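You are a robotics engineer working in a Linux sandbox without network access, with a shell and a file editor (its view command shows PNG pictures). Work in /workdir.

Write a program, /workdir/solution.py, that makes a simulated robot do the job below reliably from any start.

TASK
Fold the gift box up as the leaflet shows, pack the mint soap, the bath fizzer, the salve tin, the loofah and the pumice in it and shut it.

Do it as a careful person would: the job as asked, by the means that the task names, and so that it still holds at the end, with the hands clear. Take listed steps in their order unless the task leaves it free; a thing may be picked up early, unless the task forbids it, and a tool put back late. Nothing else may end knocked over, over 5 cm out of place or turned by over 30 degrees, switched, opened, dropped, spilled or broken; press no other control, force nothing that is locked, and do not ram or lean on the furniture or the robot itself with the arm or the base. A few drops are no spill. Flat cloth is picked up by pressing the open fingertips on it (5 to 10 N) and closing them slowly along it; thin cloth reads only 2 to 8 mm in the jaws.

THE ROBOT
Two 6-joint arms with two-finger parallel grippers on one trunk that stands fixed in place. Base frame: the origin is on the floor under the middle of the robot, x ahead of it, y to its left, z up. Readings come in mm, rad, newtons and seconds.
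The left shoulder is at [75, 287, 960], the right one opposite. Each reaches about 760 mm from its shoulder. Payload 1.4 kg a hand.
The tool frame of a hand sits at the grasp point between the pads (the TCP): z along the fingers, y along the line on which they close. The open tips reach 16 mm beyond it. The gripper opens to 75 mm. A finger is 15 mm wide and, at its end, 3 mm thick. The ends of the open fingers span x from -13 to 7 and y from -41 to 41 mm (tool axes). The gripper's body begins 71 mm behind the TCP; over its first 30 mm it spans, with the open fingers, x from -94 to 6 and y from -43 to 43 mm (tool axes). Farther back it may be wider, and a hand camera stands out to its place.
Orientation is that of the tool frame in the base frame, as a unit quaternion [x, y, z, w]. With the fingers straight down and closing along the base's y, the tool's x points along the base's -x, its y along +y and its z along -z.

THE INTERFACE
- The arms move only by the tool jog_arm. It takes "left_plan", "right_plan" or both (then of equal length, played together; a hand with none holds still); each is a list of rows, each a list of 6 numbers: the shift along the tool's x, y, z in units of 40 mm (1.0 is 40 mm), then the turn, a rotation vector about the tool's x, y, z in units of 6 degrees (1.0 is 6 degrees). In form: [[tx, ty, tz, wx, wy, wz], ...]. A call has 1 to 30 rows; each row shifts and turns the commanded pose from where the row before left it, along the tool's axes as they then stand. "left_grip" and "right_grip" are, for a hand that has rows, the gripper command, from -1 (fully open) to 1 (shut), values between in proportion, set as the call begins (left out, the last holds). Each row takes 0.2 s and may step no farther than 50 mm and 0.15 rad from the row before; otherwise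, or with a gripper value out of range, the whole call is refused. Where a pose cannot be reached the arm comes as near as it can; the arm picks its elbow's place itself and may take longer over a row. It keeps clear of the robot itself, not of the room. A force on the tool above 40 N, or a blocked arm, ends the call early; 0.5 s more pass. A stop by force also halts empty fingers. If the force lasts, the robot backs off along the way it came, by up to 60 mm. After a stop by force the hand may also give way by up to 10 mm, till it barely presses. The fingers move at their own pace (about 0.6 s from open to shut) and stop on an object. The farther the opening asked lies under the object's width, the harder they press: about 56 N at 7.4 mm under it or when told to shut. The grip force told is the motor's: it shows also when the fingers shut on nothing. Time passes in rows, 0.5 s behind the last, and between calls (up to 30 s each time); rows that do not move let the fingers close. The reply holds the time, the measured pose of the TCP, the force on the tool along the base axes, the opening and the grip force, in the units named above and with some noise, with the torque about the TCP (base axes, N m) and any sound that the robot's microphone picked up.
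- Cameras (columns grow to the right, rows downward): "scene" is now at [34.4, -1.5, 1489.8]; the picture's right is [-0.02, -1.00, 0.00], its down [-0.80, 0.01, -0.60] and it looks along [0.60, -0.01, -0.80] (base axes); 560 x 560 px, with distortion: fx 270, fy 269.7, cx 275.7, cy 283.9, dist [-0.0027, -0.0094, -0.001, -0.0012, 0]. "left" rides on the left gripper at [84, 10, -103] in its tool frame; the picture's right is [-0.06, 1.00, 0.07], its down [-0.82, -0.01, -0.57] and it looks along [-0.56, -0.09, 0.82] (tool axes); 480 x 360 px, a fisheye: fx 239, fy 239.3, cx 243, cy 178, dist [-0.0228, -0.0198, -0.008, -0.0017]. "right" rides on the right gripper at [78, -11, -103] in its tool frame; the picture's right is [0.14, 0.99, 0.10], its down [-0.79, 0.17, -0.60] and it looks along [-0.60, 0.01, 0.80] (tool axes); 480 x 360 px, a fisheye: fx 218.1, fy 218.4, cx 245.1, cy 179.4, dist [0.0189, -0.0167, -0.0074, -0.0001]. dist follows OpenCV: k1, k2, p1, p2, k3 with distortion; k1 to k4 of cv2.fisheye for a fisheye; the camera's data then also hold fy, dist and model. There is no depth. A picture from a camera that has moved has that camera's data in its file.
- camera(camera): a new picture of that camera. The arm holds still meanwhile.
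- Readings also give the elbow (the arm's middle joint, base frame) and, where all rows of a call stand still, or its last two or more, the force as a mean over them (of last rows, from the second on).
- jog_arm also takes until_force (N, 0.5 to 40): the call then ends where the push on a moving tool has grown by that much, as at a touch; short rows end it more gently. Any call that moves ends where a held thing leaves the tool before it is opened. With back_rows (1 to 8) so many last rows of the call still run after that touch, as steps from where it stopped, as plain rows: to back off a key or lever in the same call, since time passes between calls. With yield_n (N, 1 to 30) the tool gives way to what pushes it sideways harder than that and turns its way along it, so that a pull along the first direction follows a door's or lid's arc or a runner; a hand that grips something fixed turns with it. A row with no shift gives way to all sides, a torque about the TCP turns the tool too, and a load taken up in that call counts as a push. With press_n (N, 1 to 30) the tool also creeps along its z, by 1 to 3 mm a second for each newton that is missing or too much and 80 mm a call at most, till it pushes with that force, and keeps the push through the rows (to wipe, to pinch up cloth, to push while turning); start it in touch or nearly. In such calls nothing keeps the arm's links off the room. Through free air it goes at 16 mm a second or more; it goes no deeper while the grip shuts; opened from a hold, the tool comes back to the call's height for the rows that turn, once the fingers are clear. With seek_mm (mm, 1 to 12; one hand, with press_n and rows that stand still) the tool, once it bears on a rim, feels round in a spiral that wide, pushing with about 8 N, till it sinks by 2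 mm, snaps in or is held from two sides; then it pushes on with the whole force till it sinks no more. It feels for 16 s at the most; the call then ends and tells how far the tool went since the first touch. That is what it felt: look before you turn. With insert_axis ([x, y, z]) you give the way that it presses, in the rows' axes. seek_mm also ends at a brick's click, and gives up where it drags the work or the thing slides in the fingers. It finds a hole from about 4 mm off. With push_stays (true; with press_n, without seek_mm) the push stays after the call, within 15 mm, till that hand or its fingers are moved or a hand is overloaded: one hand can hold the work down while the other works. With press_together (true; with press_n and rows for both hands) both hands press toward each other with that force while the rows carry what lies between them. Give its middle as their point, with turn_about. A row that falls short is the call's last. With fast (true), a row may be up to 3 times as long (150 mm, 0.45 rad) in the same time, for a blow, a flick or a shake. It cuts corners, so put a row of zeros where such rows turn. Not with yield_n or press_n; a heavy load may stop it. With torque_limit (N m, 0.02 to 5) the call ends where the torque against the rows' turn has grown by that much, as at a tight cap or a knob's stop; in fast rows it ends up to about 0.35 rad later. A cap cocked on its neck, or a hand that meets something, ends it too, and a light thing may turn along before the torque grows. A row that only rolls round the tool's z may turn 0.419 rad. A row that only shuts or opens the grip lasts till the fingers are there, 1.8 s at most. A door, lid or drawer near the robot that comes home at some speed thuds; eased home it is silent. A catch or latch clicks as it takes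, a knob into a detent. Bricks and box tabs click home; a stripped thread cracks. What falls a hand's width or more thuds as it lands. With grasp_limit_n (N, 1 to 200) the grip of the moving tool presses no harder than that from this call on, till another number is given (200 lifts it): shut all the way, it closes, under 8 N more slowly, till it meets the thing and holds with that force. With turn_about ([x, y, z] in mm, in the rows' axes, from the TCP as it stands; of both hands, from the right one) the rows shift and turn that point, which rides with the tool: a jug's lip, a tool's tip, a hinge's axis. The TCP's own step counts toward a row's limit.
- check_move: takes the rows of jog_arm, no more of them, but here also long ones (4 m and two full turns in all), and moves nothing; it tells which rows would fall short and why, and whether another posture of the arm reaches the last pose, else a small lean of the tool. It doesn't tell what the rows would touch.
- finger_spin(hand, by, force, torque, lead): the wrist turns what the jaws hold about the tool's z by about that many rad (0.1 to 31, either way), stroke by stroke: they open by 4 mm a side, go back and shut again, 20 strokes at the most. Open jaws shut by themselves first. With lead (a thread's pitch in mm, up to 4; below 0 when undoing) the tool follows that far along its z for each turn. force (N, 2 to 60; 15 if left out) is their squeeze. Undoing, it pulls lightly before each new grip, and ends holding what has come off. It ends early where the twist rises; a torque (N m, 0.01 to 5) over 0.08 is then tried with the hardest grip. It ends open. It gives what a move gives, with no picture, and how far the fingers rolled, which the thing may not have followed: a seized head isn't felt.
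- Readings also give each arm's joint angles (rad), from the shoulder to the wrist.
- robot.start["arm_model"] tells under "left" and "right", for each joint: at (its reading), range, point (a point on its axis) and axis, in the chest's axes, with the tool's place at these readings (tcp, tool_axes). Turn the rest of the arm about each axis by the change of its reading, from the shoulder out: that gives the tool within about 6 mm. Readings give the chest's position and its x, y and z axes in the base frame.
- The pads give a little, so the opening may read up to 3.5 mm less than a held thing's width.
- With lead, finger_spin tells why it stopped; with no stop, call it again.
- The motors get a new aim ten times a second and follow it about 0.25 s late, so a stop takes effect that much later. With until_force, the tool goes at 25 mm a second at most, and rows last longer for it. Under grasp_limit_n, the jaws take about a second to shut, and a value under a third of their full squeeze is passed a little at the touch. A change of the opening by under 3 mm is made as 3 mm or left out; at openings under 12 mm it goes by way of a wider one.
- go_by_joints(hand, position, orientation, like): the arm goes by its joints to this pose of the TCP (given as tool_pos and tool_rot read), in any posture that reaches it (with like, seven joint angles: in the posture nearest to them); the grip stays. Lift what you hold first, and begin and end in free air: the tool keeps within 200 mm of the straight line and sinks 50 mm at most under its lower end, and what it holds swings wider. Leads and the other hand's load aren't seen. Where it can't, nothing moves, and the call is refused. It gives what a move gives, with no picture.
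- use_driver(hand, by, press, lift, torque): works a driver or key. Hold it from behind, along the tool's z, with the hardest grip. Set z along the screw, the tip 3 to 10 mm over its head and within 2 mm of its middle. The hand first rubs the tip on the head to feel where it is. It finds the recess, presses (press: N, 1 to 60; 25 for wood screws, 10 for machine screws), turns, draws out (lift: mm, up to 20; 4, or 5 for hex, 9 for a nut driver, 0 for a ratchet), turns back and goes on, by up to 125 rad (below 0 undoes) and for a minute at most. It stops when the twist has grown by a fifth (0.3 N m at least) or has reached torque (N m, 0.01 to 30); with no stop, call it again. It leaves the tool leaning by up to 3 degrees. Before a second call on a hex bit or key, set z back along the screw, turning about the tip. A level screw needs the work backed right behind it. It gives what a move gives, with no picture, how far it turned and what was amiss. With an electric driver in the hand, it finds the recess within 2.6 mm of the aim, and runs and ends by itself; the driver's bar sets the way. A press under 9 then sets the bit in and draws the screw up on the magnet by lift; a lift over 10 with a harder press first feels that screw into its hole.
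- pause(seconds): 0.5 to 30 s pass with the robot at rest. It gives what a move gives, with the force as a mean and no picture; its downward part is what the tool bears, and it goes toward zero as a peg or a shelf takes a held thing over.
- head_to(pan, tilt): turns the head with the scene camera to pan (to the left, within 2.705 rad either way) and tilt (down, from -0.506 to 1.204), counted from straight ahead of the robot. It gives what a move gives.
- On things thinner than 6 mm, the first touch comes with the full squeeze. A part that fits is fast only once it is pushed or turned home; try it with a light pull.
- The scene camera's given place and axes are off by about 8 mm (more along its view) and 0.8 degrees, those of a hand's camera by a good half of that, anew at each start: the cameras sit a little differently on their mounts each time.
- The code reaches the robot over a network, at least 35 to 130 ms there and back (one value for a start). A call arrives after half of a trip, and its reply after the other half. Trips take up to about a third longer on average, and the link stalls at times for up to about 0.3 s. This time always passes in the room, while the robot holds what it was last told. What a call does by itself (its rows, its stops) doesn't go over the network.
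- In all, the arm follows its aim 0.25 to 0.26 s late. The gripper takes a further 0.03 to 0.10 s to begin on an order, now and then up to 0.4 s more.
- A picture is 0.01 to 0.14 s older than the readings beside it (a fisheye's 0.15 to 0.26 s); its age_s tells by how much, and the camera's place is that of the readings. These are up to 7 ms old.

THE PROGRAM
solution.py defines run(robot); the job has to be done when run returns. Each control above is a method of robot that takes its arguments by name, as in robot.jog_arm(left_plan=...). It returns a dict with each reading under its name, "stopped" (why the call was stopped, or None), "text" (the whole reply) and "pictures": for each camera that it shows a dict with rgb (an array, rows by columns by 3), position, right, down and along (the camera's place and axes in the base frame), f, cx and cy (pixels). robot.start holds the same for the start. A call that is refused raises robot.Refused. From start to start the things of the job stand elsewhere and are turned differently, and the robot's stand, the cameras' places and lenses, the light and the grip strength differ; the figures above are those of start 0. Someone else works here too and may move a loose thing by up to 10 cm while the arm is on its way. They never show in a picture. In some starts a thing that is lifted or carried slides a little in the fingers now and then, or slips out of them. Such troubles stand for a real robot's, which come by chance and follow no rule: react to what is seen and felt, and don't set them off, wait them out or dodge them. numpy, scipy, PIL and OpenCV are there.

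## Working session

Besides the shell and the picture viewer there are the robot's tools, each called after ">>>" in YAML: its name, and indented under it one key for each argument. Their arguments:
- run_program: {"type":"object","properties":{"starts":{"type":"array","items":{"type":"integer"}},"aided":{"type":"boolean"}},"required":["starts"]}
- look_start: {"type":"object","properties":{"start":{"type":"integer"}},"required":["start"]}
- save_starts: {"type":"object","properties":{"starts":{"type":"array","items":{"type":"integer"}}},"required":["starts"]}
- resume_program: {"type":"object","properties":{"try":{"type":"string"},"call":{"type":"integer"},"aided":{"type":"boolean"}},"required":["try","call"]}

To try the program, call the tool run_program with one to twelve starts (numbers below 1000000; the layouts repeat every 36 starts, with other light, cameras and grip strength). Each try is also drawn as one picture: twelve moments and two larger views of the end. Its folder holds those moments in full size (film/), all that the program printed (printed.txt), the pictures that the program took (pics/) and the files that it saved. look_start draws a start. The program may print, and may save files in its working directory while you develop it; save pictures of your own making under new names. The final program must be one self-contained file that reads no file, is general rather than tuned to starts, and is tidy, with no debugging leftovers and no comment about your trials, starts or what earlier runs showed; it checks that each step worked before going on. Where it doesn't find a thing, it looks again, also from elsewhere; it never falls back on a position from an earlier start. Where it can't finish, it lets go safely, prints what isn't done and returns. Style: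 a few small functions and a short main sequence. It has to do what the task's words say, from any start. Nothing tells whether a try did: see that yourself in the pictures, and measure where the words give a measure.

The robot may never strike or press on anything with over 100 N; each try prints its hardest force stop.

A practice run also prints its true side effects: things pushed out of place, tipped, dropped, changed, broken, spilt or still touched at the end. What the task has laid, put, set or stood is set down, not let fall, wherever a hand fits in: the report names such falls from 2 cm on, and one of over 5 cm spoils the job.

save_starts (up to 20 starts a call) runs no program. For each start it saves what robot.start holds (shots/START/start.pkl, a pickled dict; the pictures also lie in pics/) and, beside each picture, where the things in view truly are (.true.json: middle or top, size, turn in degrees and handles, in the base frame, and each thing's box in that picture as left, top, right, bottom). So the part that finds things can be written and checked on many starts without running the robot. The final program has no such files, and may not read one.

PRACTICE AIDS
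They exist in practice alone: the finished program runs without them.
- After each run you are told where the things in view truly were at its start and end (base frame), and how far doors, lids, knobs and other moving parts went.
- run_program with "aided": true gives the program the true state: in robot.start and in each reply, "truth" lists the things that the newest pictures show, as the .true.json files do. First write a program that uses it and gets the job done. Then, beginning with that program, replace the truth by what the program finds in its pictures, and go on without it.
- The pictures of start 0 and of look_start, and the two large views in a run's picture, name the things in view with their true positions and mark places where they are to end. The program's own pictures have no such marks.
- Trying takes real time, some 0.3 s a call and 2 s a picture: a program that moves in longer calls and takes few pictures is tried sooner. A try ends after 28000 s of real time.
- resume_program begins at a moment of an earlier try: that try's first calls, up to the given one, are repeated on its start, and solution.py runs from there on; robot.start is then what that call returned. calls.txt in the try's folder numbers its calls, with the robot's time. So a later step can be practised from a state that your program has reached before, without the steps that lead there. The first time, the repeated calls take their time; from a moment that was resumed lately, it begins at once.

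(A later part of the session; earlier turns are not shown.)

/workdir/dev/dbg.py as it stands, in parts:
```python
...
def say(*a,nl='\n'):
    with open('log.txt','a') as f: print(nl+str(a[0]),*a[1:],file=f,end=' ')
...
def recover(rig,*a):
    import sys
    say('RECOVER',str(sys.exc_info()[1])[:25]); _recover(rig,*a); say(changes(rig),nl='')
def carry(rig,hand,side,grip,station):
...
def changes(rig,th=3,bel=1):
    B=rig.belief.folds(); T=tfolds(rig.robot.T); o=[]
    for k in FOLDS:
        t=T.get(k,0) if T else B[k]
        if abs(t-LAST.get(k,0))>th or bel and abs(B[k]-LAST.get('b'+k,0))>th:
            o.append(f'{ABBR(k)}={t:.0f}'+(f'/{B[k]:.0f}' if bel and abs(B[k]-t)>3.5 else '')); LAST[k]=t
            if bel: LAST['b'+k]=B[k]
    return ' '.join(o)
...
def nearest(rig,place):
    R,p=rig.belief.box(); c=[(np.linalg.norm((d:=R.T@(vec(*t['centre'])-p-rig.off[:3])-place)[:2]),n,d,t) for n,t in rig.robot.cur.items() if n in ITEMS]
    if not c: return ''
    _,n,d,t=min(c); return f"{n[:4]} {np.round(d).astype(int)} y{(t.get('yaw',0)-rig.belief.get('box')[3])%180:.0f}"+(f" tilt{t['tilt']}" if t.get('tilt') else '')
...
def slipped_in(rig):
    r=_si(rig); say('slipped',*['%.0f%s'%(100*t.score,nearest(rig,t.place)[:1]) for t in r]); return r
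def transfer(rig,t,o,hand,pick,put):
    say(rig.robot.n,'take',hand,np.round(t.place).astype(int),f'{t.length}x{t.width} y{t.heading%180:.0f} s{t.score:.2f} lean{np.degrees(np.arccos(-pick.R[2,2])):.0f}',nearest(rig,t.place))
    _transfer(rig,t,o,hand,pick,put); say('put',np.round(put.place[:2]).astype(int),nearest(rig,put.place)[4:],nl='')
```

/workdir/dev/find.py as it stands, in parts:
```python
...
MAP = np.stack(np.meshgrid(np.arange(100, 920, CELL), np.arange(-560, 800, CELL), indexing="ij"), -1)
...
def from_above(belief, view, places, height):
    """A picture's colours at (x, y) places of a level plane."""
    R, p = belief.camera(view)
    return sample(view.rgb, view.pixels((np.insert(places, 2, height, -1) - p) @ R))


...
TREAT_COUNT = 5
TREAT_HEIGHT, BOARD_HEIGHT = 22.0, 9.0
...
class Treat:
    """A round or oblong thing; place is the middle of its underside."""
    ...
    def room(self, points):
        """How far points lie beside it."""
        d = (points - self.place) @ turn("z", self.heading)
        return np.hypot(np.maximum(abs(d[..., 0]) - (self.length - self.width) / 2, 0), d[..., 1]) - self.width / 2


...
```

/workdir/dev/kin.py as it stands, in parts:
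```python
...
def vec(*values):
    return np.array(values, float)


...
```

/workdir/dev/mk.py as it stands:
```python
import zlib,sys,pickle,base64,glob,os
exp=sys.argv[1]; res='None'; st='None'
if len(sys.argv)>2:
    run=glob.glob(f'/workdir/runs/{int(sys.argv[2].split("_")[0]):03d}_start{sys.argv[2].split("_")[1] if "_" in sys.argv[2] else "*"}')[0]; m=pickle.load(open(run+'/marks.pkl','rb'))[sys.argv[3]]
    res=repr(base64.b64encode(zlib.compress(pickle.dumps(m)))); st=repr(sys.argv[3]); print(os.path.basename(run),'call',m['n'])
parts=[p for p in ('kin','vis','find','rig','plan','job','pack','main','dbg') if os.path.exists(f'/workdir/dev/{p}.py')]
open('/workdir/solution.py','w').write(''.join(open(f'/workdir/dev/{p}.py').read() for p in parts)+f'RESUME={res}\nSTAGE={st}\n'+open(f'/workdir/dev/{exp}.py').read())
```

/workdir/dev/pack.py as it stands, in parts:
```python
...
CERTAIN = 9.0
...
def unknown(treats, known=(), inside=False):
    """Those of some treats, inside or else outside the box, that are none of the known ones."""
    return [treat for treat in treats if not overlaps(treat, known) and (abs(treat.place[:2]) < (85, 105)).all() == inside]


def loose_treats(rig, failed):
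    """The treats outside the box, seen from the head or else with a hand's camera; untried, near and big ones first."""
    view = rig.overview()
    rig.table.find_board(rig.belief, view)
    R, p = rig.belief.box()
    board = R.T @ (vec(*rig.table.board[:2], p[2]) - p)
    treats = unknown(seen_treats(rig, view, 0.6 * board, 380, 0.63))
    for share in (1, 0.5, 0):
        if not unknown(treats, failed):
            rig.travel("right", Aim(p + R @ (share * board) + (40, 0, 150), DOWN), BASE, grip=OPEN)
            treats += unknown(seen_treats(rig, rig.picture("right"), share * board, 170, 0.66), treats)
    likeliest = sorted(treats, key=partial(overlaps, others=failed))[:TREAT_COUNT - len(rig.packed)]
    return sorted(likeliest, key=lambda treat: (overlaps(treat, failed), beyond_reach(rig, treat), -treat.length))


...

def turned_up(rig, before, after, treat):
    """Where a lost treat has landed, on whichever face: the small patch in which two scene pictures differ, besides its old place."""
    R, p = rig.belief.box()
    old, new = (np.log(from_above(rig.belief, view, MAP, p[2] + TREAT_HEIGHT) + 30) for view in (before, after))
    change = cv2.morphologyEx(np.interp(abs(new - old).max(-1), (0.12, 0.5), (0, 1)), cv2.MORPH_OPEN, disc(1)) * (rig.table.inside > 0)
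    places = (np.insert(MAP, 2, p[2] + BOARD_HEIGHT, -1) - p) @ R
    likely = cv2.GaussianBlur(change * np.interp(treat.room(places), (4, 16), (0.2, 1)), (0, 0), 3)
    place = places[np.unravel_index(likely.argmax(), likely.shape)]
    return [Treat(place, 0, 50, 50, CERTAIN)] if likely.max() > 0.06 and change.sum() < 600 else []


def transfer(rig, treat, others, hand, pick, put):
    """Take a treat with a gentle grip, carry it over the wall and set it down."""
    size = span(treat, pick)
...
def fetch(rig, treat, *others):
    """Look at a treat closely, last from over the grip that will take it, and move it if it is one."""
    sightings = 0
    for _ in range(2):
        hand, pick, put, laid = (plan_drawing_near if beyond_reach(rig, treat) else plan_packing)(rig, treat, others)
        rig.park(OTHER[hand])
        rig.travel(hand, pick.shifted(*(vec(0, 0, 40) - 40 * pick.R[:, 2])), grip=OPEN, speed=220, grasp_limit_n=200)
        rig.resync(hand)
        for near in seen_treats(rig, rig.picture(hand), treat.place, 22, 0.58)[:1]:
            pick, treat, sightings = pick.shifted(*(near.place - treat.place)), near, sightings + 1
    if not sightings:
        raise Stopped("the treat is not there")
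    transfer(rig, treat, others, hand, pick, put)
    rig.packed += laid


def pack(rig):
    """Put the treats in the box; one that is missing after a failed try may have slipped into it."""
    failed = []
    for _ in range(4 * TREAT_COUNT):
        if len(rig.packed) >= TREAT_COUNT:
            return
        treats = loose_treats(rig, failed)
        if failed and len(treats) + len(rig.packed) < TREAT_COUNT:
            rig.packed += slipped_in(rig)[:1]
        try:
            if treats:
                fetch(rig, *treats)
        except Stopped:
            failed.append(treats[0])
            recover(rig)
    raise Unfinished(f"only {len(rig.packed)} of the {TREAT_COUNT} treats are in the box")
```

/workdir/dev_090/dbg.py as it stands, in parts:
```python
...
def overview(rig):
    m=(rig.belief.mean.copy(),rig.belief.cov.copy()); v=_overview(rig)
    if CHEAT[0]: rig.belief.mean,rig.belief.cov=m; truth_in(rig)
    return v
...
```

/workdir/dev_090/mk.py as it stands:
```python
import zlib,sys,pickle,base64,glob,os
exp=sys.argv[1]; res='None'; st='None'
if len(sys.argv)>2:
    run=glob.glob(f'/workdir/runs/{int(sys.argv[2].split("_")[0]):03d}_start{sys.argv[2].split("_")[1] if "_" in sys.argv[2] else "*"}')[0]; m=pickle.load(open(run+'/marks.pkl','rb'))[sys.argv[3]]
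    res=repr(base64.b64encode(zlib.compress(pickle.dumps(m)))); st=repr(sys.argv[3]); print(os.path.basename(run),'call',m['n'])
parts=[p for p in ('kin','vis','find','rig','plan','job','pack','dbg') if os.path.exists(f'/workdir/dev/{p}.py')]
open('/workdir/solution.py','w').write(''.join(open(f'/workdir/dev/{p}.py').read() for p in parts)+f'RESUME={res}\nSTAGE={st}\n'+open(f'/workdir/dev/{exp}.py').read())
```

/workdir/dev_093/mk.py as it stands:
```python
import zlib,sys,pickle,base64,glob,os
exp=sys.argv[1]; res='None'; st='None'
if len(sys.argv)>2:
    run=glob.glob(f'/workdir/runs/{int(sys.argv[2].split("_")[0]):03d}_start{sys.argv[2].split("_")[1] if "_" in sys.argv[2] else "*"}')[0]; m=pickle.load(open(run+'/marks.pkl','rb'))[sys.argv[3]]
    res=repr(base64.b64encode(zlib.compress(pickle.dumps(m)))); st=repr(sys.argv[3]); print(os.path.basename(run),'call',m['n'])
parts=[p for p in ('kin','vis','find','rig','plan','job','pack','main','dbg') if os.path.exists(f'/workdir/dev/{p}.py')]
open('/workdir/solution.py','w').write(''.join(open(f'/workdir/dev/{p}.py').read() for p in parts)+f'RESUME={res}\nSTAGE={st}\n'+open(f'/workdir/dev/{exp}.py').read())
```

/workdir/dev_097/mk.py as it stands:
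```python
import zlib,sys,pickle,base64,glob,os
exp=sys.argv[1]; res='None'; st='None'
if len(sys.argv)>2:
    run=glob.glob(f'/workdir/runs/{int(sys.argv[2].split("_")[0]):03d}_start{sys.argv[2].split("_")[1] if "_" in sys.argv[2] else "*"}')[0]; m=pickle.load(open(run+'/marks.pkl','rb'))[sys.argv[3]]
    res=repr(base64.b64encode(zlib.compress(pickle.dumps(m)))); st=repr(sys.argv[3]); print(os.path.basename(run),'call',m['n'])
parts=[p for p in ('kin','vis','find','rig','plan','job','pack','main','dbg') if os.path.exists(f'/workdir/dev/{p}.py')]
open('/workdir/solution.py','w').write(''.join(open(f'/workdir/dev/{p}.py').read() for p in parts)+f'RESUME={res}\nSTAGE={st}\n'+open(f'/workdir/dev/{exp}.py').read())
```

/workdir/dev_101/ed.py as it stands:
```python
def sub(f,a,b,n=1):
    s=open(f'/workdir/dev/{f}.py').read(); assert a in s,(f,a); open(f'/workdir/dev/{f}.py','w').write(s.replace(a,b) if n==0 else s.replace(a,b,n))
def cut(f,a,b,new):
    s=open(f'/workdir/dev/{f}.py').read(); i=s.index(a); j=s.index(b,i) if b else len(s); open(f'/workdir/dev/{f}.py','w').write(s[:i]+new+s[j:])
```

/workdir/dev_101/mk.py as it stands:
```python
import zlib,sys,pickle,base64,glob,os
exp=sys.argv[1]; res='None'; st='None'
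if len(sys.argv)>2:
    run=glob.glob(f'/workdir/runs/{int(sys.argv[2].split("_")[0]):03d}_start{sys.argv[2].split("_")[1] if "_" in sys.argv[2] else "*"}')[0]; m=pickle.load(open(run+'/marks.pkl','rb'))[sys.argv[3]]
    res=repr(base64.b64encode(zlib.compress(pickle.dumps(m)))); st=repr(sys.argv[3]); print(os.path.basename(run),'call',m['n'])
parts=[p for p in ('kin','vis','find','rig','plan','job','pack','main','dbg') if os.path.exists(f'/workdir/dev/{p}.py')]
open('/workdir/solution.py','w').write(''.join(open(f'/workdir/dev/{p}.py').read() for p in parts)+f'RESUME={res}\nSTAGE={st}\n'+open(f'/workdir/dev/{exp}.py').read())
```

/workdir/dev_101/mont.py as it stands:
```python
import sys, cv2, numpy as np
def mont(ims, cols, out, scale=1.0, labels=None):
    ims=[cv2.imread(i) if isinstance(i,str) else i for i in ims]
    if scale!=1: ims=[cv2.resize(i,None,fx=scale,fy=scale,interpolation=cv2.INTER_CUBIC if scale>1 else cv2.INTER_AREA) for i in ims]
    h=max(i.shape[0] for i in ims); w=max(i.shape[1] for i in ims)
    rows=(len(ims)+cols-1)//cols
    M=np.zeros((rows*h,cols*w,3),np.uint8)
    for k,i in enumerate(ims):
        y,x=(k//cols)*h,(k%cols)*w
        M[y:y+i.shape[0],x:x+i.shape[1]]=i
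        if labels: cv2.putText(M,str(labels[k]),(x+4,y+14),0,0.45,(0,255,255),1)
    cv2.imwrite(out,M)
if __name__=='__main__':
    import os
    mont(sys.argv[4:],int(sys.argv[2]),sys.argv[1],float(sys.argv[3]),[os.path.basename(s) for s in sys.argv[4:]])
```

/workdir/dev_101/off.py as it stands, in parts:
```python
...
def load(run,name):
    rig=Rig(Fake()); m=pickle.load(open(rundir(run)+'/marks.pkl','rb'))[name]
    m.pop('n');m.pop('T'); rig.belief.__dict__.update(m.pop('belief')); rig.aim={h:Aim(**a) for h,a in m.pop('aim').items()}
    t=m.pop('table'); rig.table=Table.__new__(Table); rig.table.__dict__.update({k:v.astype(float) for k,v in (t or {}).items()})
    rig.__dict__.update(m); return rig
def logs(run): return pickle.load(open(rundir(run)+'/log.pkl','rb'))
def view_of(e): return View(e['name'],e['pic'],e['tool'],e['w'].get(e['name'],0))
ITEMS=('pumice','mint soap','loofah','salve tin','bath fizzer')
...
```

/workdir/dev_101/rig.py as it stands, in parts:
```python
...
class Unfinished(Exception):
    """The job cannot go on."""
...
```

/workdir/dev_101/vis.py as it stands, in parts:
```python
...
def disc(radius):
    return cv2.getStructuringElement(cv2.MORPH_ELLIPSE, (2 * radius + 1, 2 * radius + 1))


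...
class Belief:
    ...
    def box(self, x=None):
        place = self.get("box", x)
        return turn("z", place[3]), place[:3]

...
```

```bash
cd /workdir; cat > /tmp/ch3.py <<'E'
exec(open('/workdir/dev/off.py').read())
F={'lin':lambda o,n:np.interp(abs(n-o).max(-1),(20,70),(0,1)),
   'chroma':lambda o,n:np.interp(np.ptp(n-o,axis=-1),(10,40),(0,1)),
   'mix':lambda o,n:np.interp(np.ptp(n-o,axis=-1)+0.3*abs(n-o).max(-1),(15,60),(0,1)),
   'mix2':lambda o,n:np.interp(np.ptp(n-o,axis=-1)+0.15*abs(n-o).max(-1),(12,60),(0,1))}
E={k:[] for k in F}
for run in ('106_43','106_36','106_37','106_39','106_53','106_58','103_29','103_30'):
    L=logs(run); rig=load(run,'pack'); S=[e for e in L if e['name']=='scene' and 'after' in e and e['off'] is not None]
    for a,b in zip(S,S[1:]):
        mv=[k for k in ITEMS if k in a['truth'] and k in b['truth'] and np.linalg.norm(vec(*b['truth'][k]['centre'])-a['truth'][k]['centre'])>40]
        if len(mv)!=1: continue
        rig.belief.mean=b['after'].copy(); R,p=rig.belief.box()
        old,new=(from_above(rig.belief,view_of(e),MAP,p[2]+22) for e in (a,b))
        c0,c1=(vec(*e['truth'][mv[0]]['centre'])[:2]-b['off'][:2] for e in (a,b))
        for k,f in F.items():
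            for c0_,c1_ in((c0,c1),(c1,c0)):
                ch=cv2.morphologyEx(f(old,new),cv2.MORPH_OPEN,disc(1))*(rig.table.inside>0)*np.interp(np.linalg.norm(MAP-c0_,axis=-1)-25,(4,16,420,440),(0.2,1,1,0))
                l=cv2.GaussianBlur(ch,(0,0),3); at=np.unravel_index(l.argmax(),l.shape)
                E[k].append((np.linalg.norm(MAP[at]-c1_),l.max(),ch.sum()))
for k,e in E.items():
    e=np.array(e); print(k,len(e),'err',np.percentile(e[:,0],(50,80,95,100)),'peak',np.percentile(e[:,1]*100,(0,5,50)),'sum',np.percentile(e[:,2],(50,90,100)))
E
python3 /tmp/ch3.py
```

```text
lin 78 err [ 16.3  27.3 301.4 508.3] peak [43.7 55.3 82.6] sum [ 200.7 2695.5 4241. ]
chroma 78 err [  4.7  15.1 330.2 413.7] peak [17.3 25.9 78.7] sum [ 141.9 2562.6 4500.6]
mix 78 err [  5.6  17.2 288.5 419.3] peak [29.8 47.3 82.6] sum [ 164.1 3034.9 4887.3]
mix2 78 err [  4.9  15.7 295.3 435.9] peak [16.4 34.9 75.4] sum [ 140.2 2465.3 4520.7]
```

```bash
cd /workdir; python3 - <<'E'
exec(open('dev/ed.py').read())
cut('pack','def turned_up(','def transfer(','''def turned_up(rig, before, after, treat):
    """Where a lost treat has landed, on whichever face: the small patch, besides its old place, whose colour has changed."""
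    R, p = rig.belief.box()
    old, new = (from_above(rig.belief, view, MAP, p[2] + TREAT_HEIGHT) for view in (before, after))
    change = np.interp(np.ptp(new - old, axis=-1) + 0.15 * abs(new - old).max(-1), (12, 60), (0, 1))
    change = cv2.morphologyEx(change, cv2.MORPH_OPEN, disc(1)) * (rig.table.inside > 0)
    places = (np.insert(MAP, 2, p[2] + BOARD_HEIGHT, -1) - p) @ R
    likely = cv2.GaussianBlur(change * np.interp(treat.room(places), (4, 16, 420, 440), (0.2, 1, 1, 0)), (0, 0), 3)
    place = places[np.unravel_index(likely.argmax(), likely.shape)]
    return [Treat(place, 0, 50, 50, CERTAIN)] if likely.max() > 0.06 and change.sum() < 500 else []


''')
sub('pack','''def loose_treats(rig, failed):
    """The treats outside the box, seen from the head or else with a hand's camera; untried, near and big ones first."""
    view = rig.overview()
''','''def loose_treats(rig, view, failed):
    """The treats outside the box, seen from the head or else with a hand's camera; untried, near and big ones first."""
''')
sub('pack','''    sightings = 0
''','''    sightings = int(treat.score == CERTAIN)
''')
cut('pack','def pack(rig):',None,'''def pack(rig):
    """Put the treats in the box; one that is missing after a failed try has fallen, into the box or beside it."""
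    failed, fallen = [], []
    for _ in range(4 * TREAT_COUNT):
        if len(rig.packed) >= TREAT_COUNT:
            return
        view = rig.overview()
        treats = loose_treats(rig, view, failed)
        if failed and len(unknown(treats, fallen)) + len(rig.packed) < TREAT_COUNT:
            treats = unknown(fallen) + unknown(treats, fallen)
            rig.packed += [] if unknown(fallen) else (slipped_in(rig) + fallen)[:1]
        try:
            fallen = []
            if treats:
                fetch(rig, *treats)
        except Stopped:
            failed.append(treats[0])
            fallen = turned_up(rig, view, recover(rig), treats[0])
    raise Unfinished(f"only {len(rig.packed)} of the {TREAT_COUNT} treats are in the box")
''')
sub('dbg',"_recover(rig,*a); say(changes(rig),nl='')","r=_recover(rig,*a); say(changes(rig),nl=''); return r")
open('/workdir/dev/dbg.py','a').write('''_tu=turned_up
def turned_up(rig,*a):
    r=_tu(rig,*a); say('turned up',*[(np.round(t.place),nearest(rig,t.place)) for t in r],nl=''); return r
''')
E
sed -i 's/^                E\[k\].append.*/&\n                if k=="mix2" and ch.sum()>500 and c0_ is c0: print(run,a["n"],b["n"],mv,a["truth"]["gift box"]["centre"],b["truth"]["gift box"]["centre"])/' /tmp/ch3.py; python3 /tmp/ch3.py | grep -v err; python3 -c "
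import pickle; print(list(pickle.load(open('/workdir/runs/106_start43/marks.pkl','rb')))[-4:])"; python3 dev/mk.py e1 106_43 pack
```

```text
106_36 865 926 ['mint soap'] [350.0, 82.0, 744.0] [348.0, 69.0, 744.0]
106_37 831 893 ['salve tin'] [348.0, 96.0, 746.0] [347.0, 84.0, 746.0]
106_39 785 846 ['bath fizzer'] [358.0, 96.0, 751.0] [356.0, 87.0, 751.0]
106_58 767 832 ['salve tin'] [348.0, 192.0, 743.0] [348.0, 185.0, 743.0]
103_30 835 896 ['salve tin'] [357.0, 94.0, 751.0] [356.0, 84.0, 751.0]
['629', '648', 'pack', '668']
106_start43 call 667
```

>>> resume_program:
  try: "106_start43"
  call: 667
  aided: true

```text
start 43: the program ran to its end; ended at 1386 s after 224 calls; force stops 0; side effects: none; picture: runs/107_start43/film.png
truly, at the start (base frame, mm): gift box middle [358.0, 343.0, 747.0], turned -76.0 degrees; mint soap middle [372.0, 74.0, 764.0], turned 19.0 degrees; gift box inside top [359.0, 344.0, 748.0], turned -76.0 degrees; bath fizzer middle [480.0, 27.0, 765.0], turned -118.0 degrees; salve tin middle [456.0, 83.0, 764.0], turned 66.0 degrees; loofah middle [397.0, 4.0, 766.0]; pumice middle [442.0, -61.0, 765.0], turned 137.0 degrees; gift box right side middle [386.0, 226.0, 747.0], turned to 0.0 degrees (shut 90.0, open 0.0); gift box right front ear middle [287.0, 202.0, 747.0], turned to -0.0 degrees (shut 90.0, open 0.0); gift box right back ear middle [484.0, 249.0, 747.0], turned to 0.0 degrees (shut 90.0, open 0.0); gift box front wall middle [259.0, 320.0, 747.0], turned to -0.0 degrees (shut 90.0, open 0.0); gift box back wall middle [456.0, 367.0, 747.0], turned to -0.0 degrees (shut 90.0, open 0.0); gift box wall top middle [232.0, 313.0, 747.0], turned to -0.0 degrees (shut 90.0, open 0.0); gift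 box inner wall middle [206.0, 307.0, 747.0], turned to -0.0 degrees (shut 90.0, open 0.0); gift box right lid wing middle [579.0, 283.0, 747.0], turned to 0.0 degrees (shut 90.0, open 0.0); gift box left side middle [329.0, 461.0, 747.0], turned to 0.0 degrees (shut 90.0, open 0.0)
truly, at the end (base frame, mm): gift box middle [356.0, 222.0, 747.0], turned -2.0 degrees; mint soap middle [301.0, 192.0, 758.0], turned 27.0 degrees; gift box inside top [356.0, 224.0, 748.0], turned -2.0 degrees; bath fizzer middle [403.0, 264.0, 759.0], turned -104.0 degrees; salve tin middle [351.0, 228.0, 770.0], turned -94.0 degrees; loofah middle [403.0, 194.0, 760.0]; pumice middle [310.0, 265.0, 759.0], turned 81.0 degrees; gift box left back ear middle [289.0, 297.0, 770.0], turned to 89.5 degrees (shut 90.0, open 0.0); gift box back wall middle [358.0, 300.0, 771.0], turned to 87.3 degrees (shut 90.0, open 0.0); gift box right back ear middle [427.0, 294.0, 771.0], turned to 89.5 degrees (shut 90.0, open 0.0); gift box left lid wing middle [265.0, 228.0, 779.0], turned to 92.6 degrees (shut 90.0, open 0.0); gift box lid middle [356.0, 229.0, 797.0], turned to 91.3 degrees (shut 90.0, open 0.0); gift box left side middle [260.0, 225.0, 771.0], turned to 91.5 degrees (shut 90.0, open 0.0); gift box right lid wing middle [447.0, 223.0, 779.0], turned to 93.4 degrees (shut 90.0, open 0.0); gift box right side middle [452.0, 219.0, 771.0], turned to 90.6 degrees (shut 90.0, open 0.0); gift box lid flap middle [354.0, 157.0, 779.0], turned to 88.1 degrees (shut 90.0, open 0.0)
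truly, parts that move: gift box right side turns from 90 (shut) to 0 (open) degrees: 0 at the start, 0 to 148.7 on the way, 90.6 at the end; gift box right front ear turns from 90 (shut) to 0 (open) degrees: -0 at the start, -29.9 to 160.8 on the way, 89.6 at the end; gift box right back ear turns from 90 (shut) to 0 (open) degrees: 0 at the start, -30.5 to 161.1 on the way, 89.5 at the end; gift box front wall turns from 90 (shut) to 0 (open) degrees: -0 at the start, -0.4 to 90.6 on the way, 89.4 at the end; gift box back wall turns from 90 (shut) to 0 (open) degrees: -0 at the start, -1.4 to 90.5 on the way, 87.3 at the end; gift box wall top turns from 90 (shut) to 0 (open) degrees: -0 at the start, -0.1 to 97.6 on the way, 93.8 at the end; gift box inner wall turns from 90 (shut) to 0 (open) degrees: -0 at the start, -0 to 109.7 on the way, 85.4 at the end; gift box right lid wing turns from 90 (shut) to 0 (open) degrees: 0 at the start, 0 to 157.3 on the way, 93.4 at the end
```

```bash
cd /workdir; dev/L 1
```

```text
##### 107_start43 == pack 668 t=1010 
669 carry ll [348 229 90] > front=89 top=93/81 inner=86/99 back=21 flap=72 ls=92 lfe=90 lbe=88/96 lw=93 rs=91 rfe=90 rbe=91/97 rw=94 mint pumi loof bath 
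803 take L [-153 -106 9] lean10 salv [1 3 8] !810 
RECOVER stopped in row 5 (L ha turned up (array([-94., -84., 9.]), 'salv [1 -3 11] tilt88') 
836 take L [-94 -84 9] lean10 salv [1 -3 11] tilt88 put [7 8] [-2 -3 7] tilt88 !! 853 R OOR the arm would meet the other arm; short by 36. 
slipped 77p 
860 shut L !877 > back=87 lid=91 flap=88 == end 891 t=1386 
```

```bash
cd /workdir; cp -r dev dev_107; python3 dev/mk.py e1; cat dev/L
```

```text
#!/usr/bin/env python3
import sys,glob,re
for d in sorted(glob.glob('/workdir/runs/*'))[-int(sys.argv[1]):]:
    s=open(d+'/log.txt').read(); s=re.sub(r' +',' ',s).replace('[ ','[').replace('left','L').replace('right','R').replace('; the commanded pose is now the measured one','')
    if len(sys.argv)<3:
        s=re.sub(r'!! (\d+) row \d+ \(. hand\): the held thing L the tool; the comman\w*',r'!\1',s); s=re.sub(r'hand out of reach, approached as far as the arm can row \d+ \(row \d+:','OOR',s); s=re.sub(r' \w[fb]e=-[\d/-]+','',s)
        s=re.sub(r'\n\d+ (lift|scoop|bend) \w (-?\d+ )?\w+ > (\w+=[\d/]+) (?=\n)',r' \3',s); s=re.sub(r'\n\d+ carry \w+ (\[[-\d ]+\]) >( \w+=[89]\d(/9\d)?)* (?=\n)',r' \1',s); s=re.sub(r' \d+x\d+ y\d+ s[\d.]+| y\d+','',s)
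        s=re.sub(r'\n\d+ take . \[[-\d ]+\] lean\d+ (\w+) \[-?\d -?\d \d+\] put \[[-\d ]+\] \[-?\d -?\d -\d\]',r'\1',s); s=re.sub(r'\n\d+ tuck . \w+ \d+ > (\w+=[789]\d)(/\d+)? (?=\n| \[)',r' \1',s); s=s.replace('\n== mark','==')
    print('#####',d.split('/')[-1],s)
```

>>> run_program:
  starts: [72,75,77,57,64,38]
  aided: true

```text
start 72: the program ran to its end; ended at 1401 s after 913 calls; force stops 0; side effects: none; picture: runs/108_start72/film.png
truly, at the start (base frame, mm): gift box middle [422.0, 148.0, 744.0], turned -59.0 degrees; mint soap middle [589.0, -46.0, 763.0], turned -141.0 degrees; gift box inside top [423.0, 149.0, 745.0], turned -59.0 degrees; bath fizzer middle [509.0, -97.0, 763.0], turned -143.0 degrees; salve tin middle [536.0, -184.0, 763.0], turned -26.0 degrees; loofah middle [595.0, -113.0, 764.0]; pumice middle [451.0, -149.0, 762.0], turned 83.0 degrees; gift box front wall middle [334.0, 96.0, 744.0], turned to -0.0 degrees (shut 90.0, open 0.0); gift box wall top middle [310.0, 82.0, 744.0], turned to -0.0 degrees (shut 90.0, open 0.0); gift box inner wall middle [287.0, 68.0, 744.0], turned to -0.0 degrees (shut 90.0, open 0.0); gift box left front ear middle [272.0, 200.0, 744.0], turned to -0.0 degrees (shut 90.0, open 0.0); gift box left side middle [360.0, 252.0, 744.0], turned to 0.0 degrees (shut 90.0, open 0.0); gift box right front ear middle [395.0, -8.0, 744.0], turned to -0.0 degrees (shut 90.0, open 0.0); gift box right side middle [483.0, 43.0, 744.0], turned to 0.0 degrees (shut 90.0, open 0.0); treats board middle [534.0, -125.0, 747.0], turned -63.0 degrees; gift box back wall middle [509.0, 199.0, 744.0], turned to -0.0 degrees (shut 90.0, open 0.0)
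truly, at the end (base frame, mm): gift box middle [350.0, 71.0, 744.0], turned -11.0 degrees; mint soap middle [355.0, 46.0, 765.0], turned -167.0 degrees; gift box inside top [351.0, 73.0, 745.0], turned -11.0 degrees; bath fizzer middle [374.0, 96.0, 756.0], turned 56.0 degrees; salve tin middle [313.0, 119.0, 756.0], turned 52.0 degrees; loofah middle [304.0, 60.0, 757.0]; pumice middle [398.0, 40.0, 756.0], turned 141.0 degrees; gift box left back ear middle [297.0, 156.0, 768.0], turned to 89.4 degrees (shut 90.0, open 0.0)
truly, parts that move: gift box front wall turns from 90 (shut) to 0 (open) degrees: -0 at the start, -0 to 90.6 on the way, 89.5 at the end; gift box wall top turns from 90 (shut) to 0 (open) degrees: -0 at the start, -0.2 to 97.4 on the way, 82 at the end; gift box inner wall turns from 90 (shut) to 0 (open) degrees: -0 at the start, -0 to 110.9 on the way, 97 at the end; gift box left front ear turns from 90 (shut) to 0 (open) degrees: -0 at the start, -27.8 to 152.9 on the way, 89.6 at the end; gift box left side turns from 90 (shut) to 0 (open) degrees: 0 at the start, 0 to 148 on the way, 90 at the end; gift box right front ear turns from 90 (shut) to 0 (open) degrees: -0 at the start, -27.8 to 156.1 on the way, 89.6 at the end; gift box right side turns from 90 (shut) to 0 (open) degrees: 0 at the start, 0 to 148.2 on the way, 91.4 at the end; gift box back wall turns from 90 (shut) to 0 (open) degrees: -0 at the start, -1.4 to 89.2 on the way, 87.8 at the end

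start 75: the program ran to its end; ended at 1279 s after 812 calls; force stops 0; side effects: none; picture: runs/108_start75/film.png
truly, at the start (base frame, mm): gift box middle [349.0, 164.0, 751.0], turned -94.0 degrees; mint soap middle [293.0, -120.0, 769.0], turned -58.0 degrees; gift box inside top [350.0, 164.0, 753.0], turned -94.0 degrees; bath fizzer middle [351.0, -84.0, 770.0], turned 64.0 degrees; salve tin middle [330.0, -213.0, 768.0], turned 44.0 degrees; loofah middle [383.0, -174.0, 770.0]; pumice middle [418.0, -235.0, 769.0], turned -6.0 degrees; treats board middle [363.0, -175.0, 754.0], turned 37.0 degrees; gift box right front ear middle [239.0, 50.0, 751.0], turned to -0.0 degrees (shut 90.0, open 0.0); gift box right side middle [341.0, 43.0, 751.0], turned to 0.0 degrees (shut 90.0, open 0.0); gift box front wall middle [248.0, 170.0, 751.0], turned to -0.0 degrees (shut 90.0, open 0.0); gift box wall top middle [220.0, 172.0, 751.0], turned to -0.0 degrees (shut 90.0, open 0.0); gift box inner wall middle [192.0, 174.0, 751.0], turned to -0.0 degrees (shut 90.0, open 0.0); gift box right back ear middle [442.0, 37.0, 751.0], turned to 0.0 degrees (shut 90.0, open 0.0); gift box back wall middle [450.0, 158.0, 751.0], turned to -0.0 degrees (shut 90.0, open 0.0); gift box left front ear middle [254.0, 291.0, 751.0], turned to -0.0 degrees (shut 90.0, open 0.0)
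truly, at the end (base frame, mm): gift box middle [354.0, 89.0, 751.0], turned -11.0 degrees; mint soap middle [400.0, 52.0, 763.0], turned -37.0 degrees; gift box inside top [354.0, 91.0, 753.0], turned -11.0 degrees; bath fizzer middle [412.0, 122.0, 764.0], turned -67.0 degrees; salve tin middle [350.0, 77.0, 763.0], turned 19.0 degrees; loofah middle [318.0, 121.0, 765.0]; pumice middle [298.0, 73.0, 764.0], turned 13.0 degrees; treats board middle [363.0, -175.0, 754.0], turned 37.0 degrees; gift box left back ear middle [301.0, 174.0, 775.0], turned to 89.5 degrees (shut 90.0, open 0.0); gift box back wall middle [368.0, 165.0, 776.0], turned to 87.4 degrees (shut 90.0, open 0.0)
truly, parts that move: gift box right front ear turns from 90 (shut) to 0 (open) degrees: -0 at the start, -30.7 to 151.4 on the way, 89.6 at the end; gift box right side turns from 90 (shut) to 0 (open) degrees: 0 at the start, 0 to 148.9 on the way, 90.7 at the end; gift box front wall turns from 90 (shut) to 0 (open) degrees: -0 at the start, -0.5 to 90.8 on the way, 89.4 at the end; gift box wall top turns from 90 (shut) to 0 (open) degrees: -0 at the start, -0.2 to 97.9 on the way, 91.6 at the end; gift box inner wall turns from 90 (shut) to 0 (open) degrees: -0 at the start, -0 to 109.5 on the way, 87.6 at the end; gift box right back ear turns from 90 (shut) to 0 (open) degrees: 0 at the start, -31.2 to 159.4 on the way, 89.3 at the end; gift box back wall turns from 90 (shut) to 0 (open) degrees: -0 at the start, -1.5 to 87.4 on the way, 87.4 at the end; gift box left front ear turns from 90 (shut) to 0 (open) degrees: -0 at the start, -28.6 to 140.8 on the way, 89.6 at the end

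start 77: the program ran to its end; ended at 941 s after 500 calls; force stops 1, the hardest at 49 N; side effects: none; picture: runs/108_start77/film.png
truly, at the start (base frame, mm): gift box middle [275.0, 277.0, 739.0], turned -4.0 degrees; mint soap middle [224.0, -80.0, 756.0], turned 29.0 degrees; gift box inside top [275.0, 279.0, 740.0], turned -4.0 degrees; bath fizzer middle [299.0, -80.0, 757.0], turned 23.0 degrees; salve tin middle [287.0, -11.0, 756.0], turned -37.0 degrees; loofah middle [221.0, -18.0, 759.0]; pumice middle [358.0, -37.0, 757.0], turned 7.0 degrees; treats board middle [290.0, -31.0, 742.0], turned 94.0 degrees; gift box inner wall middle [265.0, 121.0, 739.0], turned to -0.0 degrees (shut 90.0, open 0.0); gift box wall top middle [267.0, 148.0, 739.0], turned to -0.0 degrees (shut 90.0, open 0.0); gift box front wall middle [269.0, 176.0, 739.0], turned to -0.0 degrees (shut 90.0, open 0.0); gift box right side middle [396.0, 270.0, 739.0], turned to 0.0 degrees (shut 90.0, open 0.0); gift box back wall middle [281.0, 378.0, 739.0], turned to -0.0 degrees (shut 90.0, open 0.0); gift box left side middle [154.0, 285.0, 739.0], turned to 0.0 degrees (shut 90.0, open 0.0); gift box right front ear middle [389.0, 167.0, 739.0], turned to -0.0 degrees (shut 90.0, open 0.0); gift box right back ear middle [402.0, 370.0, 739.0], turned to 0.0 degrees (shut 90.0, open 0.0)
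truly, at the end (base frame, mm): gift box middle [264.0, 249.0, 739.0], turned 0.0 degrees; mint soap middle [224.0, -80.0, 756.0], turned 29.0 degrees; gift box inside top [264.0, 251.0, 740.0], turned 0.0 degrees; bath fizzer middle [299.0, -80.0, 757.0], turned 23.0 degrees; salve tin middle [287.0, -11.0, 756.0], turned -37.0 degrees; loofah middle [221.0, -18.0, 759.0]; pumice middle [358.0, -37.0, 757.0], turned 7.0 degrees; gift box lid flap middle [266.0, 538.0, 739.0], turned to 0.0 degrees (shut 90.0, open 0.0); gift box lid middle [265.0, 447.0, 739.0], turned to -0.0 degrees (shut 90.0, open 0.0); gift box left lid wing middle [154.0, 450.0, 739.0], turned to 0.2 degrees (shut 90.0, open 0.0); gift box right lid wing middle [376.0, 449.0, 739.0], turned to 1.2 degrees (shut 90.0, open 0.0); gift box back wall middle [264.0, 351.0, 739.0], turned to 0.0 degrees (shut 90.0, open 0.0); gift box left back ear middle [193.0, 322.0, 766.0], turned to 91.3 degrees (shut 90.0, open 0.0); gift box right back ear middle [333.0, 320.0, 763.0], turned to 94.8 degrees (shut 90.0, open 0.0); gift box left side middle [165.0, 250.0, 763.0], turned to 84.0 degrees (shut 90.0, open 0.0); gift box right side middle [360.0, 249.0, 763.0], turned to 89.7 degrees (shut 90.0, open 0.0)
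truly, parts that move: gift box inner wall turns from 90 (shut) to 0 (open) degrees: -0 at the start, -0 to 0.5 on the way, 0.1 at the end; gift box wall top turns from 90 (shut) to 0 (open) degrees: -0 at the start, -0.2 to 0.1 on the way, -0 at the end; gift box front wall turns from 90 (shut) to 0 (open) degrees: -0 at the start, -0.8 to 0.6 on the way, 0 at the end; gift box right side turns from 90 (shut) to 0 (open) degrees: 0 at the start, 0 to 151.8 on the way, 89.7 at the end; gift box back wall turns from 90 (shut) to 0 (open) degrees: -0 at the start, -0.7 to 2.2 on the way, 0 at the end; gift box left side turns from 90 (shut) to 0 (open) degrees: 0 at the start, 0 to 141.1 on the way, 84 at the end; gift box right front ear turns from 90 (shut) to 0 (open) degrees: -0 at the start, -43.2 to 151.9 on the way, 86.3 at the end; gift box right back ear turns from 90 (shut) to 0 (open) degrees: 0 at the start, -43.6 to 166.1 on the way, 94.8 at the end

start 57: the program ran to its end; ended at 1469 s after 939 calls; force stops 3, the hardest at 40 N; side effects: none; picture: runs/108_start57/film.png
truly, at the start (base frame, mm): gift box middle [415.0, 214.0, 732.0], turned -58.0 degrees; mint soap middle [564.0, -181.0, 748.0], turned 158.0 degrees; gift box inside top [416.0, 215.0, 733.0], turned -58.0 degrees; bath fizzer middle [501.0, -150.0, 751.0], turned -165.0 degrees; salve tin middle [635.0, -131.0, 749.0], turned -101.0 degrees; loofah middle [567.0, -76.0, 750.0]; pumice middle [648.0, -41.0, 749.0], turned -48.0 degrees; gift box wall top middle [306.0, 145.0, 732.0], turned to -0.0 degrees (shut 90.0, open 0.0); gift box inner wall middle [282.0, 131.0, 732.0], turned to -0.0 degrees (shut 90.0, open 0.0); gift box front wall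 middle [329.0, 160.0, 732.0], turned to -0.0 degrees (shut 90.0, open 0.0); gift box right front ear middle [393.0, 57.0, 732.0], turned to -0.0 degrees (shut 90.0, open 0.0); gift box left front ear middle [264.0, 262.0, 732.0], turned to -0.0 degrees (shut 90.0, open 0.0); gift box right side middle [479.0, 112.0, 732.0], turned to 0.0 degrees (shut 90.0, open 0.0); gift box left side middle [350.0, 317.0, 732.0], turned to 0.0 degrees (shut 90.0, open 0.0); gift box back wall middle [500.0, 268.0, 732.0], turned to -0.0 degrees (shut 90.0, open 0.0); gift box right back ear middle [564.0, 166.0, 732.0], turned to 0.0 degrees (shut 90.0, open 0.0)
truly, at the end (base frame, mm): gift box middle [397.0, 54.0, 732.0], turned 8.0 degrees; mint soap middle [452.0, 38.0, 743.0], turned -180.0 degrees; gift box inside top [397.0, 56.0, 733.0], turned 8.0 degrees; bath fizzer middle [346.0, 18.0, 745.0], turned 173.0 degrees; salve tin middle [431.0, 104.0, 743.0], turned -78.0 degrees; loofah middle [331.0, 93.0, 744.0]; pumice middle [382.0, 72.0, 744.0], turned 131.0 degrees; folded blue t-shirt middle [215.0, 923.0, 761.0], turned 135.0 degrees; folded teal t-shirt middle [210.0, 929.0, 740.0], turned 133.0 degrees
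truly, parts that move: gift box wall top turns from 90 (shut) to 0 (open) degrees: -0 at the start, -0.2 to 97.3 on the way, 89 at the end; gift box inner wall turns from 90 (shut) to 0 (open) degrees: -0 at the start, -0 to 105.7 on the way, 90.2 at the end; gift box front wall turns from 90 (shut) to 0 (open) degrees: -0 at the start, -0 to 91 on the way, 89.4 at the end; gift box right front ear turns from 90 (shut) to 0 (open) degrees: -0 at the start, -21.2 to 144 on the way, 89.6 at the end; gift box left front ear turns from 90 (shut) to 0 (open) degrees: -0 at the start, -36.9 to 157.5 on the way, 89.6 at the end; gift box right side turns from 90 (shut) to 0 (open) degrees: 0 at the start, 0 to 145.4 on the way, 89.7 at the end; gift box left side turns from 90 (shut) to 0 (open) degrees: 0 at the start, 0 to 150.2 on the way, 90.2 at the end; gift box back wall turns from 90 (shut) to 0 (open) degrees: -0 at the start, -1.4 to 90 on the way, 90 at the end

start 64: the program ran to its end; ended at 1268 s after 821 calls; force stops 0; side effects: none; picture: runs/108_start64/film.png
truly, at the start (base frame, mm): gift box middle [329.0, 96.0, 735.0], turned 20.0 degrees; mint soap middle [416.0, -179.0, 752.0], turned 16.0 degrees; gift box inside top [329.0, 98.0, 736.0], turned 20.0 degrees; bath fizzer middle [401.0, -255.0, 754.0], turned 106.0 degrees; salve tin middle [311.0, -299.0, 752.0], turned 114.0 degrees; loofah middle [322.0, -204.0, 754.0]; pumice middle [381.0, -345.0, 753.0], turned -105.0 degrees; gift box left side middle [215.0, 55.0, 735.0], turned to 0.0 degrees (shut 90.0, open 0.0); treats board middle [372.0, -244.0, 738.0], turned 153.0 degrees; gift box left front ear middle [251.0, -41.0, 735.0], turned to -0.0 degrees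 (shut 90.0, open 0.0); gift box front wall middle [364.0, 1.0, 735.0], turned to -0.0 degrees (shut 90.0, open 0.0); gift box wall top middle [373.0, -25.0, 735.0], turned to -0.0 degrees (shut 90.0, open 0.0); gift box left back ear middle [181.0, 150.0, 735.0], turned to 0.0 degrees (shut 90.0, open 0.0); gift box inner wall middle [383.0, -51.0, 735.0], turned to -0.0 degrees (shut 90.0, open 0.0); gift box back wall middle [295.0, 191.0, 735.0], turned to -0.0 degrees (shut 90.0, open 0.0); gift box right side middle [443.0, 138.0, 735.0], turned to 0.0 degrees (shut 90.0, open 0.0)
truly, at the end (base frame, mm): gift box middle [338.0, 103.0, 735.0], turned -1.0 degrees; gift box inside top [338.0, 105.0, 736.0], turned -1.0 degrees; treats board middle [372.0, -244.0, 738.0], turned 153.0 degrees; gift box left back ear middle [271.0, 178.0, 759.0], turned to 89.4 degrees (shut 90.0, open 0.0); gift box back wall middle [340.0, 181.0, 759.0], turned to 87.5 degrees (shut 90.0, open 0.0); gift box right back ear middle [408.0, 175.0, 759.0], turned to 89.5 degrees (shut 90.0, open 0.0)
truly, parts that move: gift box left side turns from 90 (shut) to 0 (open) degrees: 0 at the start, 0 to 148.3 on the way, 90 at the end; gift box left front ear turns from 90 (shut) to 0 (open) degrees: -0 at the start, -28.1 to 143 on the way, 89.6 at the end; gift box front wall turns from 90 (shut) to 0 (open) degrees: -0 at the start, -0 to 90.9 on the way, 89.4 at the end; gift box wall top turns from 90 (shut) to 0 (open) degrees: -0 at the start, -0 to 97.2 on the way, 93.9 at the end; gift box left back ear turns from 90 (shut) to 0 (open) degrees: 0 at the start, -28.7 to 159.5 on the way, 89.4 at the end; gift box inner wall turns from 90 (shut) to 0 (open) degrees: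 -0 at the start, -0.1 to 110.1 on the way, 85.2 at the end; gift box back wall turns from 90 (shut) to 0 (open) degrees: -0 at the start, -1.5 to 88.6 on the way, 87.5 at the end; gift box right side turns from 90 (shut) to 0 (open) degrees: 0 at the start, 0 to 150.3 on the way, 90.4 at the end

start 38: the program ran to its end; ended at 1286 s after 841 calls; force stops 0; side effects: none; picture: runs/108_start38/film.png
truly, at the start (base frame, mm): gift box middle [379.0, 145.0, 742.0], turned -111.0 degrees; mint soap middle [353.0, -230.0, 760.0], turned 152.0 degrees; gift box inside top [380.0, 144.0, 744.0], turned -111.0 degrees; bath fizzer middle [297.0, -160.0, 761.0], turned 50.0 degrees; salve tin middle [320.0, -274.0, 761.0], turned 171.0 degrees; loofah middle [273.0, -221.0, 762.0]; pumice middle [221.0, -177.0, 760.0], turned 79.0 degrees; gift box right front ear middle [239.0, 69.0, 742.0], turned to -0.0 degrees (shut 90.0, open 0.0); treats board middle [277.0, -213.0, 745.0], turned -114.0 degrees; gift box right side middle [334.0, 32.0, 742.0], turned to 0.0 degrees (shut 90.0, open 0.0); gift box front wall middle [284.0, 182.0, 742.0], turned to -0.0 degrees (shut 90.0, open 0.0); gift box wall top middle [258.0, 192.0, 742.0], turned to -0.0 degrees (shut 90.0, open 0.0); gift box right back ear middle [428.0, -5.0, 742.0], turned to 0.0 degrees (shut 90.0, open 0.0); gift box inner wall middle [233.0, 202.0, 742.0], turned to -0.0 degrees (shut 90.0, open 0.0); gift box back wall middle [473.0, 107.0, 742.0], turned to -0.0 degrees (shut 90.0, open 0.0); gift box right lid wing middle [525.0, -32.0, 742.0], turned to 0.0 degrees (shut 90.0, open 0.0)
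truly, at the end (base frame, mm): gift box middle [338.0, 84.0, 742.0], turned -1.0 degrees; mint soap middle [393.0, 52.0, 754.0], turned -28.0 degrees; bath fizzer middle [390.0, 128.0, 755.0], turned -100.0 degrees; salve tin middle [318.0, 117.0, 755.0], turned 124.0 degrees; treats board middle [277.0, -213.0, 745.0], turned -114.0 degrees; gift box left back ear middle [271.0, 159.0, 767.0], turned to 89.4 degrees (shut 90.0, open 0.0); gift box back wall middle [340.0, 161.0, 767.0], turned to 87.5 degrees (shut 90.0, open 0.0)
truly, parts that move: gift box right front ear turns from 90 (shut) to 0 (open) degrees: -0 at the start, -27.8 to 155.1 on the way, 89.6 at the end; gift box right side turns from 90 (shut) to 0 (open) degrees: 0 at the start, 0 to 148 on the way, 90.2 at the end; gift box front wall turns from 90 (shut) to 0 (open) degrees: -0 at the start, -0 to 90.6 on the way, 89.5 at the end; gift box wall top turns from 90 (shut) to 0 (open) degrees: -0 at the start, -0 to 97.2 on the way, 82 at the end; gift box right back ear turns from 90 (shut) to 0 (open) degrees: 0 at the start, -27.8 to 163 on the way, 91.8 at the end; gift box inner wall turns from 90 (shut) to 0 (open) degrees: -0 at the start, -0 to 109.9 on the way, 97.1 at the end; gift box back wall turns from 90 (shut) to 0 (open) degrees: -0 at the start, -1.4 to 88 on the way, 87.5 at the end; gift box right lid wing turns from 90 (shut) to 0 (open) degrees: 0 at the start, 0 to 157.3 on the way, 93.3 at the end
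```

```bash
cd /workdir; dev/L 6
```

```text
##### 108_start38 
box [378 147 742 -22]  ls=18 ls=28 ls=65 ls=88 rs=18 rs=28/32 rs=65 rs=88 lfe=85 [324 58 -10] rbe=93 lbe=90 [360 115 35] rfe=88
299 tip L front > front=21 
318 roll R 33 ~~ 351 click, click > front=90 top=81 inner=98 lfe=90 rfe=90 
362 carry ll [276 210 -10] >  lw=24 lw=36 lw=65 lw=93 rw=25
471 carry lr [288 115 70] >  rw=67
508 carry lr [300 267 70] > rs=90  rw=94 flap=24/28 flap=67 flap=72
604 tip L back > back=22 == pack 622 t=956  [336 96 90]mint 
677 take R [-273 115 9] lean0 pumi [2 1 9] !! 678 R OOR the arm would meet the robot's body; short by 10 !! 679 R OOR the arm would meet the robot's body; short by 17 
RECOVER the fingers missed turned up loof salv bath 
784 take R [-274 113 9] lean0 pumi [2 1 9] !! 785 R OOR the arm would meet the robot's body; short by 11 put [-21 0] [0 -2 -4] 
slipped 89s 86l 82b 77p 71m 
810 shut L !827 > back=88 lid=93 flap=86 == end 841 t=1286 
##### 108_start57 
box [415 210 732 33]  ls=18 ls=28 ls=63 rs=17/22
98 carry ll [348 267 -20] > rs=17  rs=39/46
136 bend L ls > ls=89 rs=39/42  rs=65
175 bend L rs > ls=73 rs=86  ls=90 lfe=90 lbe=92 [264 172 90] rbe=89 [372 134 25] rfe=82
338 tip L front > front=20 
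357 roll R 33 ~~ 391 click, click > front=89 top=89/81 inner=90/99 rfe=90 
401 carry ll [276 229 0] >  rw=15 lw=25 lw=65 lw=93 rw=31
512 scoop L rw !! 521 row 4 (L hand): the force on the tool passed its limit at 4 
RECOVER stopped in row 4 (L ha 
528 scoop L rw !! 536 row 4 (L hand): the force on the tool passed its limit at 4 
RECOVER stopped in row 4 (L ha  rw=65 rw=93 flap=23
607 carry ll [348 210 80] >  flap=66 flap=72
663 tip L back !! 674 row 1 (L hand): the force on the tool passed its limit at 4 
RECOVER stopped in row 1 (L ha back=24 == pack 681 t=1075  [396 58 100]mint loof bath salv salv 
853 take R [-144 -235 9] lean43 pumi [-3 1 8] put [-195 -118] [-1 12 -5] pumi 
slipped 90b 80p 76m 74l 71s 
907 shut L !925 > back=90 lid=92/89 flap=87 lbe=88/97 rs=90 == end 939 t=1468 
##### 108_start64 
box [331 99 734 110]  ls=13/17 ls=24/29
61 lift L rs > ls=24 rs=17  rs=23 rs=68 rs=89 [240 77 50]
154 carry lr [336 191 -20] >  ls=66/70 ls=88 lfe=81 lbe=91 rbe=90 [372 134 40] rfe=88
321 tip L front > front=20 
340 roll R 20 ~~ 375 click, click > front=89 top=94/81 inner=85/99 lfe=90 rfe=90 
384 carry ll [276 248 0] >  lw=9 lw=27 lw=65 lw=93 rw=17 rw=31
509 carry lr [288 20 60] >  rw=66
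546 carry lr [300 267 70] > rs=90  rw=94 flap=20/23 flap=67
619 tip L back > back=22 == pack 637 t=982  [336 115 90]mint 
690 take R [-466 -14 9] lean0 pumi [4 -3 9] put [-29 52] [18 -30 -4] loof salv 
768 take R [-373 -46 9] lean0 bath [1 -1 10] put [-21 0] [0 -1 5] tilt34 
slipped 83m 81s 77l 70b 
790 shut L !807 > back=88 lid=94/100 flap=86 == end 821 t=1268 
##### 108_start72 
box [421 146 742 30]  ls=16 ls=26 ls=62
81 lift L rs > rs=15 ERR [-14 7 1 0] 
98 carry ll [384 210 -10] > ERR [4 -6 0 0]  rs=23/29
133 bend L ls > ls=88 rs=23  rs=66 rs=88 lfe=87 lbe=93 [396 153 20] rfe=89 [300 210 45] rbe=89 [372 210 35]
336 tip L front > front=21 
355 roll R 20 ~~ 388 click, click > front=90 top=82 inner=97 lfe=90  lw=22 lw=33 lw=65 [300 286 20]
471 lift L rw > rw=20 ERR [-10 4 0 0]  lw=93
509 lift L rw > rw=30 ERR [-8 4 0 0] 
527 carry lr [300 286 70] >  rw=66 rw=94 flap=25 flap=66 flap=72
646 tip L back > back=24 == pack 665 t=1025  [348 77 80]pumi loof bath salv mint 
RECOVER the treat is not there turned up (array([-168., -246., 9.]), 'mint [5 2 10]') 
851 take R [-166 -246 9] lean20 mint [3 2 10] put [-25 -4] [4 -3 6] tilt30 
slipped 82s 78m 75l 
882 shut L !899 > back=88 lid=94/90 flap=86 lbe=89/100 == end 913 t=1401 
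##### 108_start75 
box [349 164 750 -3]  ls=18 ls=29 ls=65 ls=88 rs=17 rs=28/33 rs=66 rs=88 lfe=80 lbe=94 [300 343 100] rbe=91 rfe=86
287 tip L front > front=16  [372 191 45]
323 roll R 20 ~~ 356 click, click > front=89 top=90/81 inner=89/99 lfe=90 rfe=90  lw=23 lw=37 lw=65
421 carry ll [312 267 10] <s#73:55> >  lw=93
458 lift L rw <s#79:59> > rw=24 ERR [-15 0 0 0] 
475 carry lr [300 286 70] > ERR [8 1 0 0]  rw=67 rw=93 flap=24/29 flap=67 flap=72
592 tip L back > back=22 == pack 611 t=972 
612 carry ll [348 96 80] > ls=92 lbe=89/100 mint pumi loof bath salv 
slipped 89m 84b 83l 77s 74p 
781 shut L !798 > back=87 lid=93 flap=87 == end 812 t=1279 
##### 108_start77 
box [275 277 738 86] 
27 lift L rs <l#8:46> 
RECOVER the box is not where it w  rs=16
54 lift L 12 rs <l#14:36> > rs=23/34 
72 scoop L rs <l#16:49> 
RECOVER the box is not where it w 
82 scoop L rs !! 92 row 7 (L hand): the force on the tool passed its limit at 4 
RECOVER stopped in row 7 (L ha <s#19:56> rs=49/28 
99 scoop L 12 rs <l#20:38> <l#21:48> > rs=62 
120 carry lr [288 324 60] <l#23:55> 
RECOVER the box is not where it w 
130 carry lr [288 324 60] <l#25:46> >  rs=90
165 carry lr [384 362 70] >  ls=18 ls=28
217 scoop L ls <l#40:58> > ls=63 
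237 carry ll [372 400 50] <l#43:58> >  [312 248 60] [312 191 0] [300 191 0]
305 bend L ls > ls=84/89 rs=87 
323 tuck L lbe 0 <l#60:56> > lbe=91/98 
346 carry lr [324 324 110] <s#64:53> > 
363 tuck L rbe 50 <s#68:57> > rs=90 rbe=95/102 
386 tuck L rfe 100 <s#72:49> <s#73:56> > rfe=87  [444 248 90] [444 248 90] [444 248 90] [300 248 90]
483 carry lr [264 248 90] <s#88:53> > 
END there is no room to work on the box 
```

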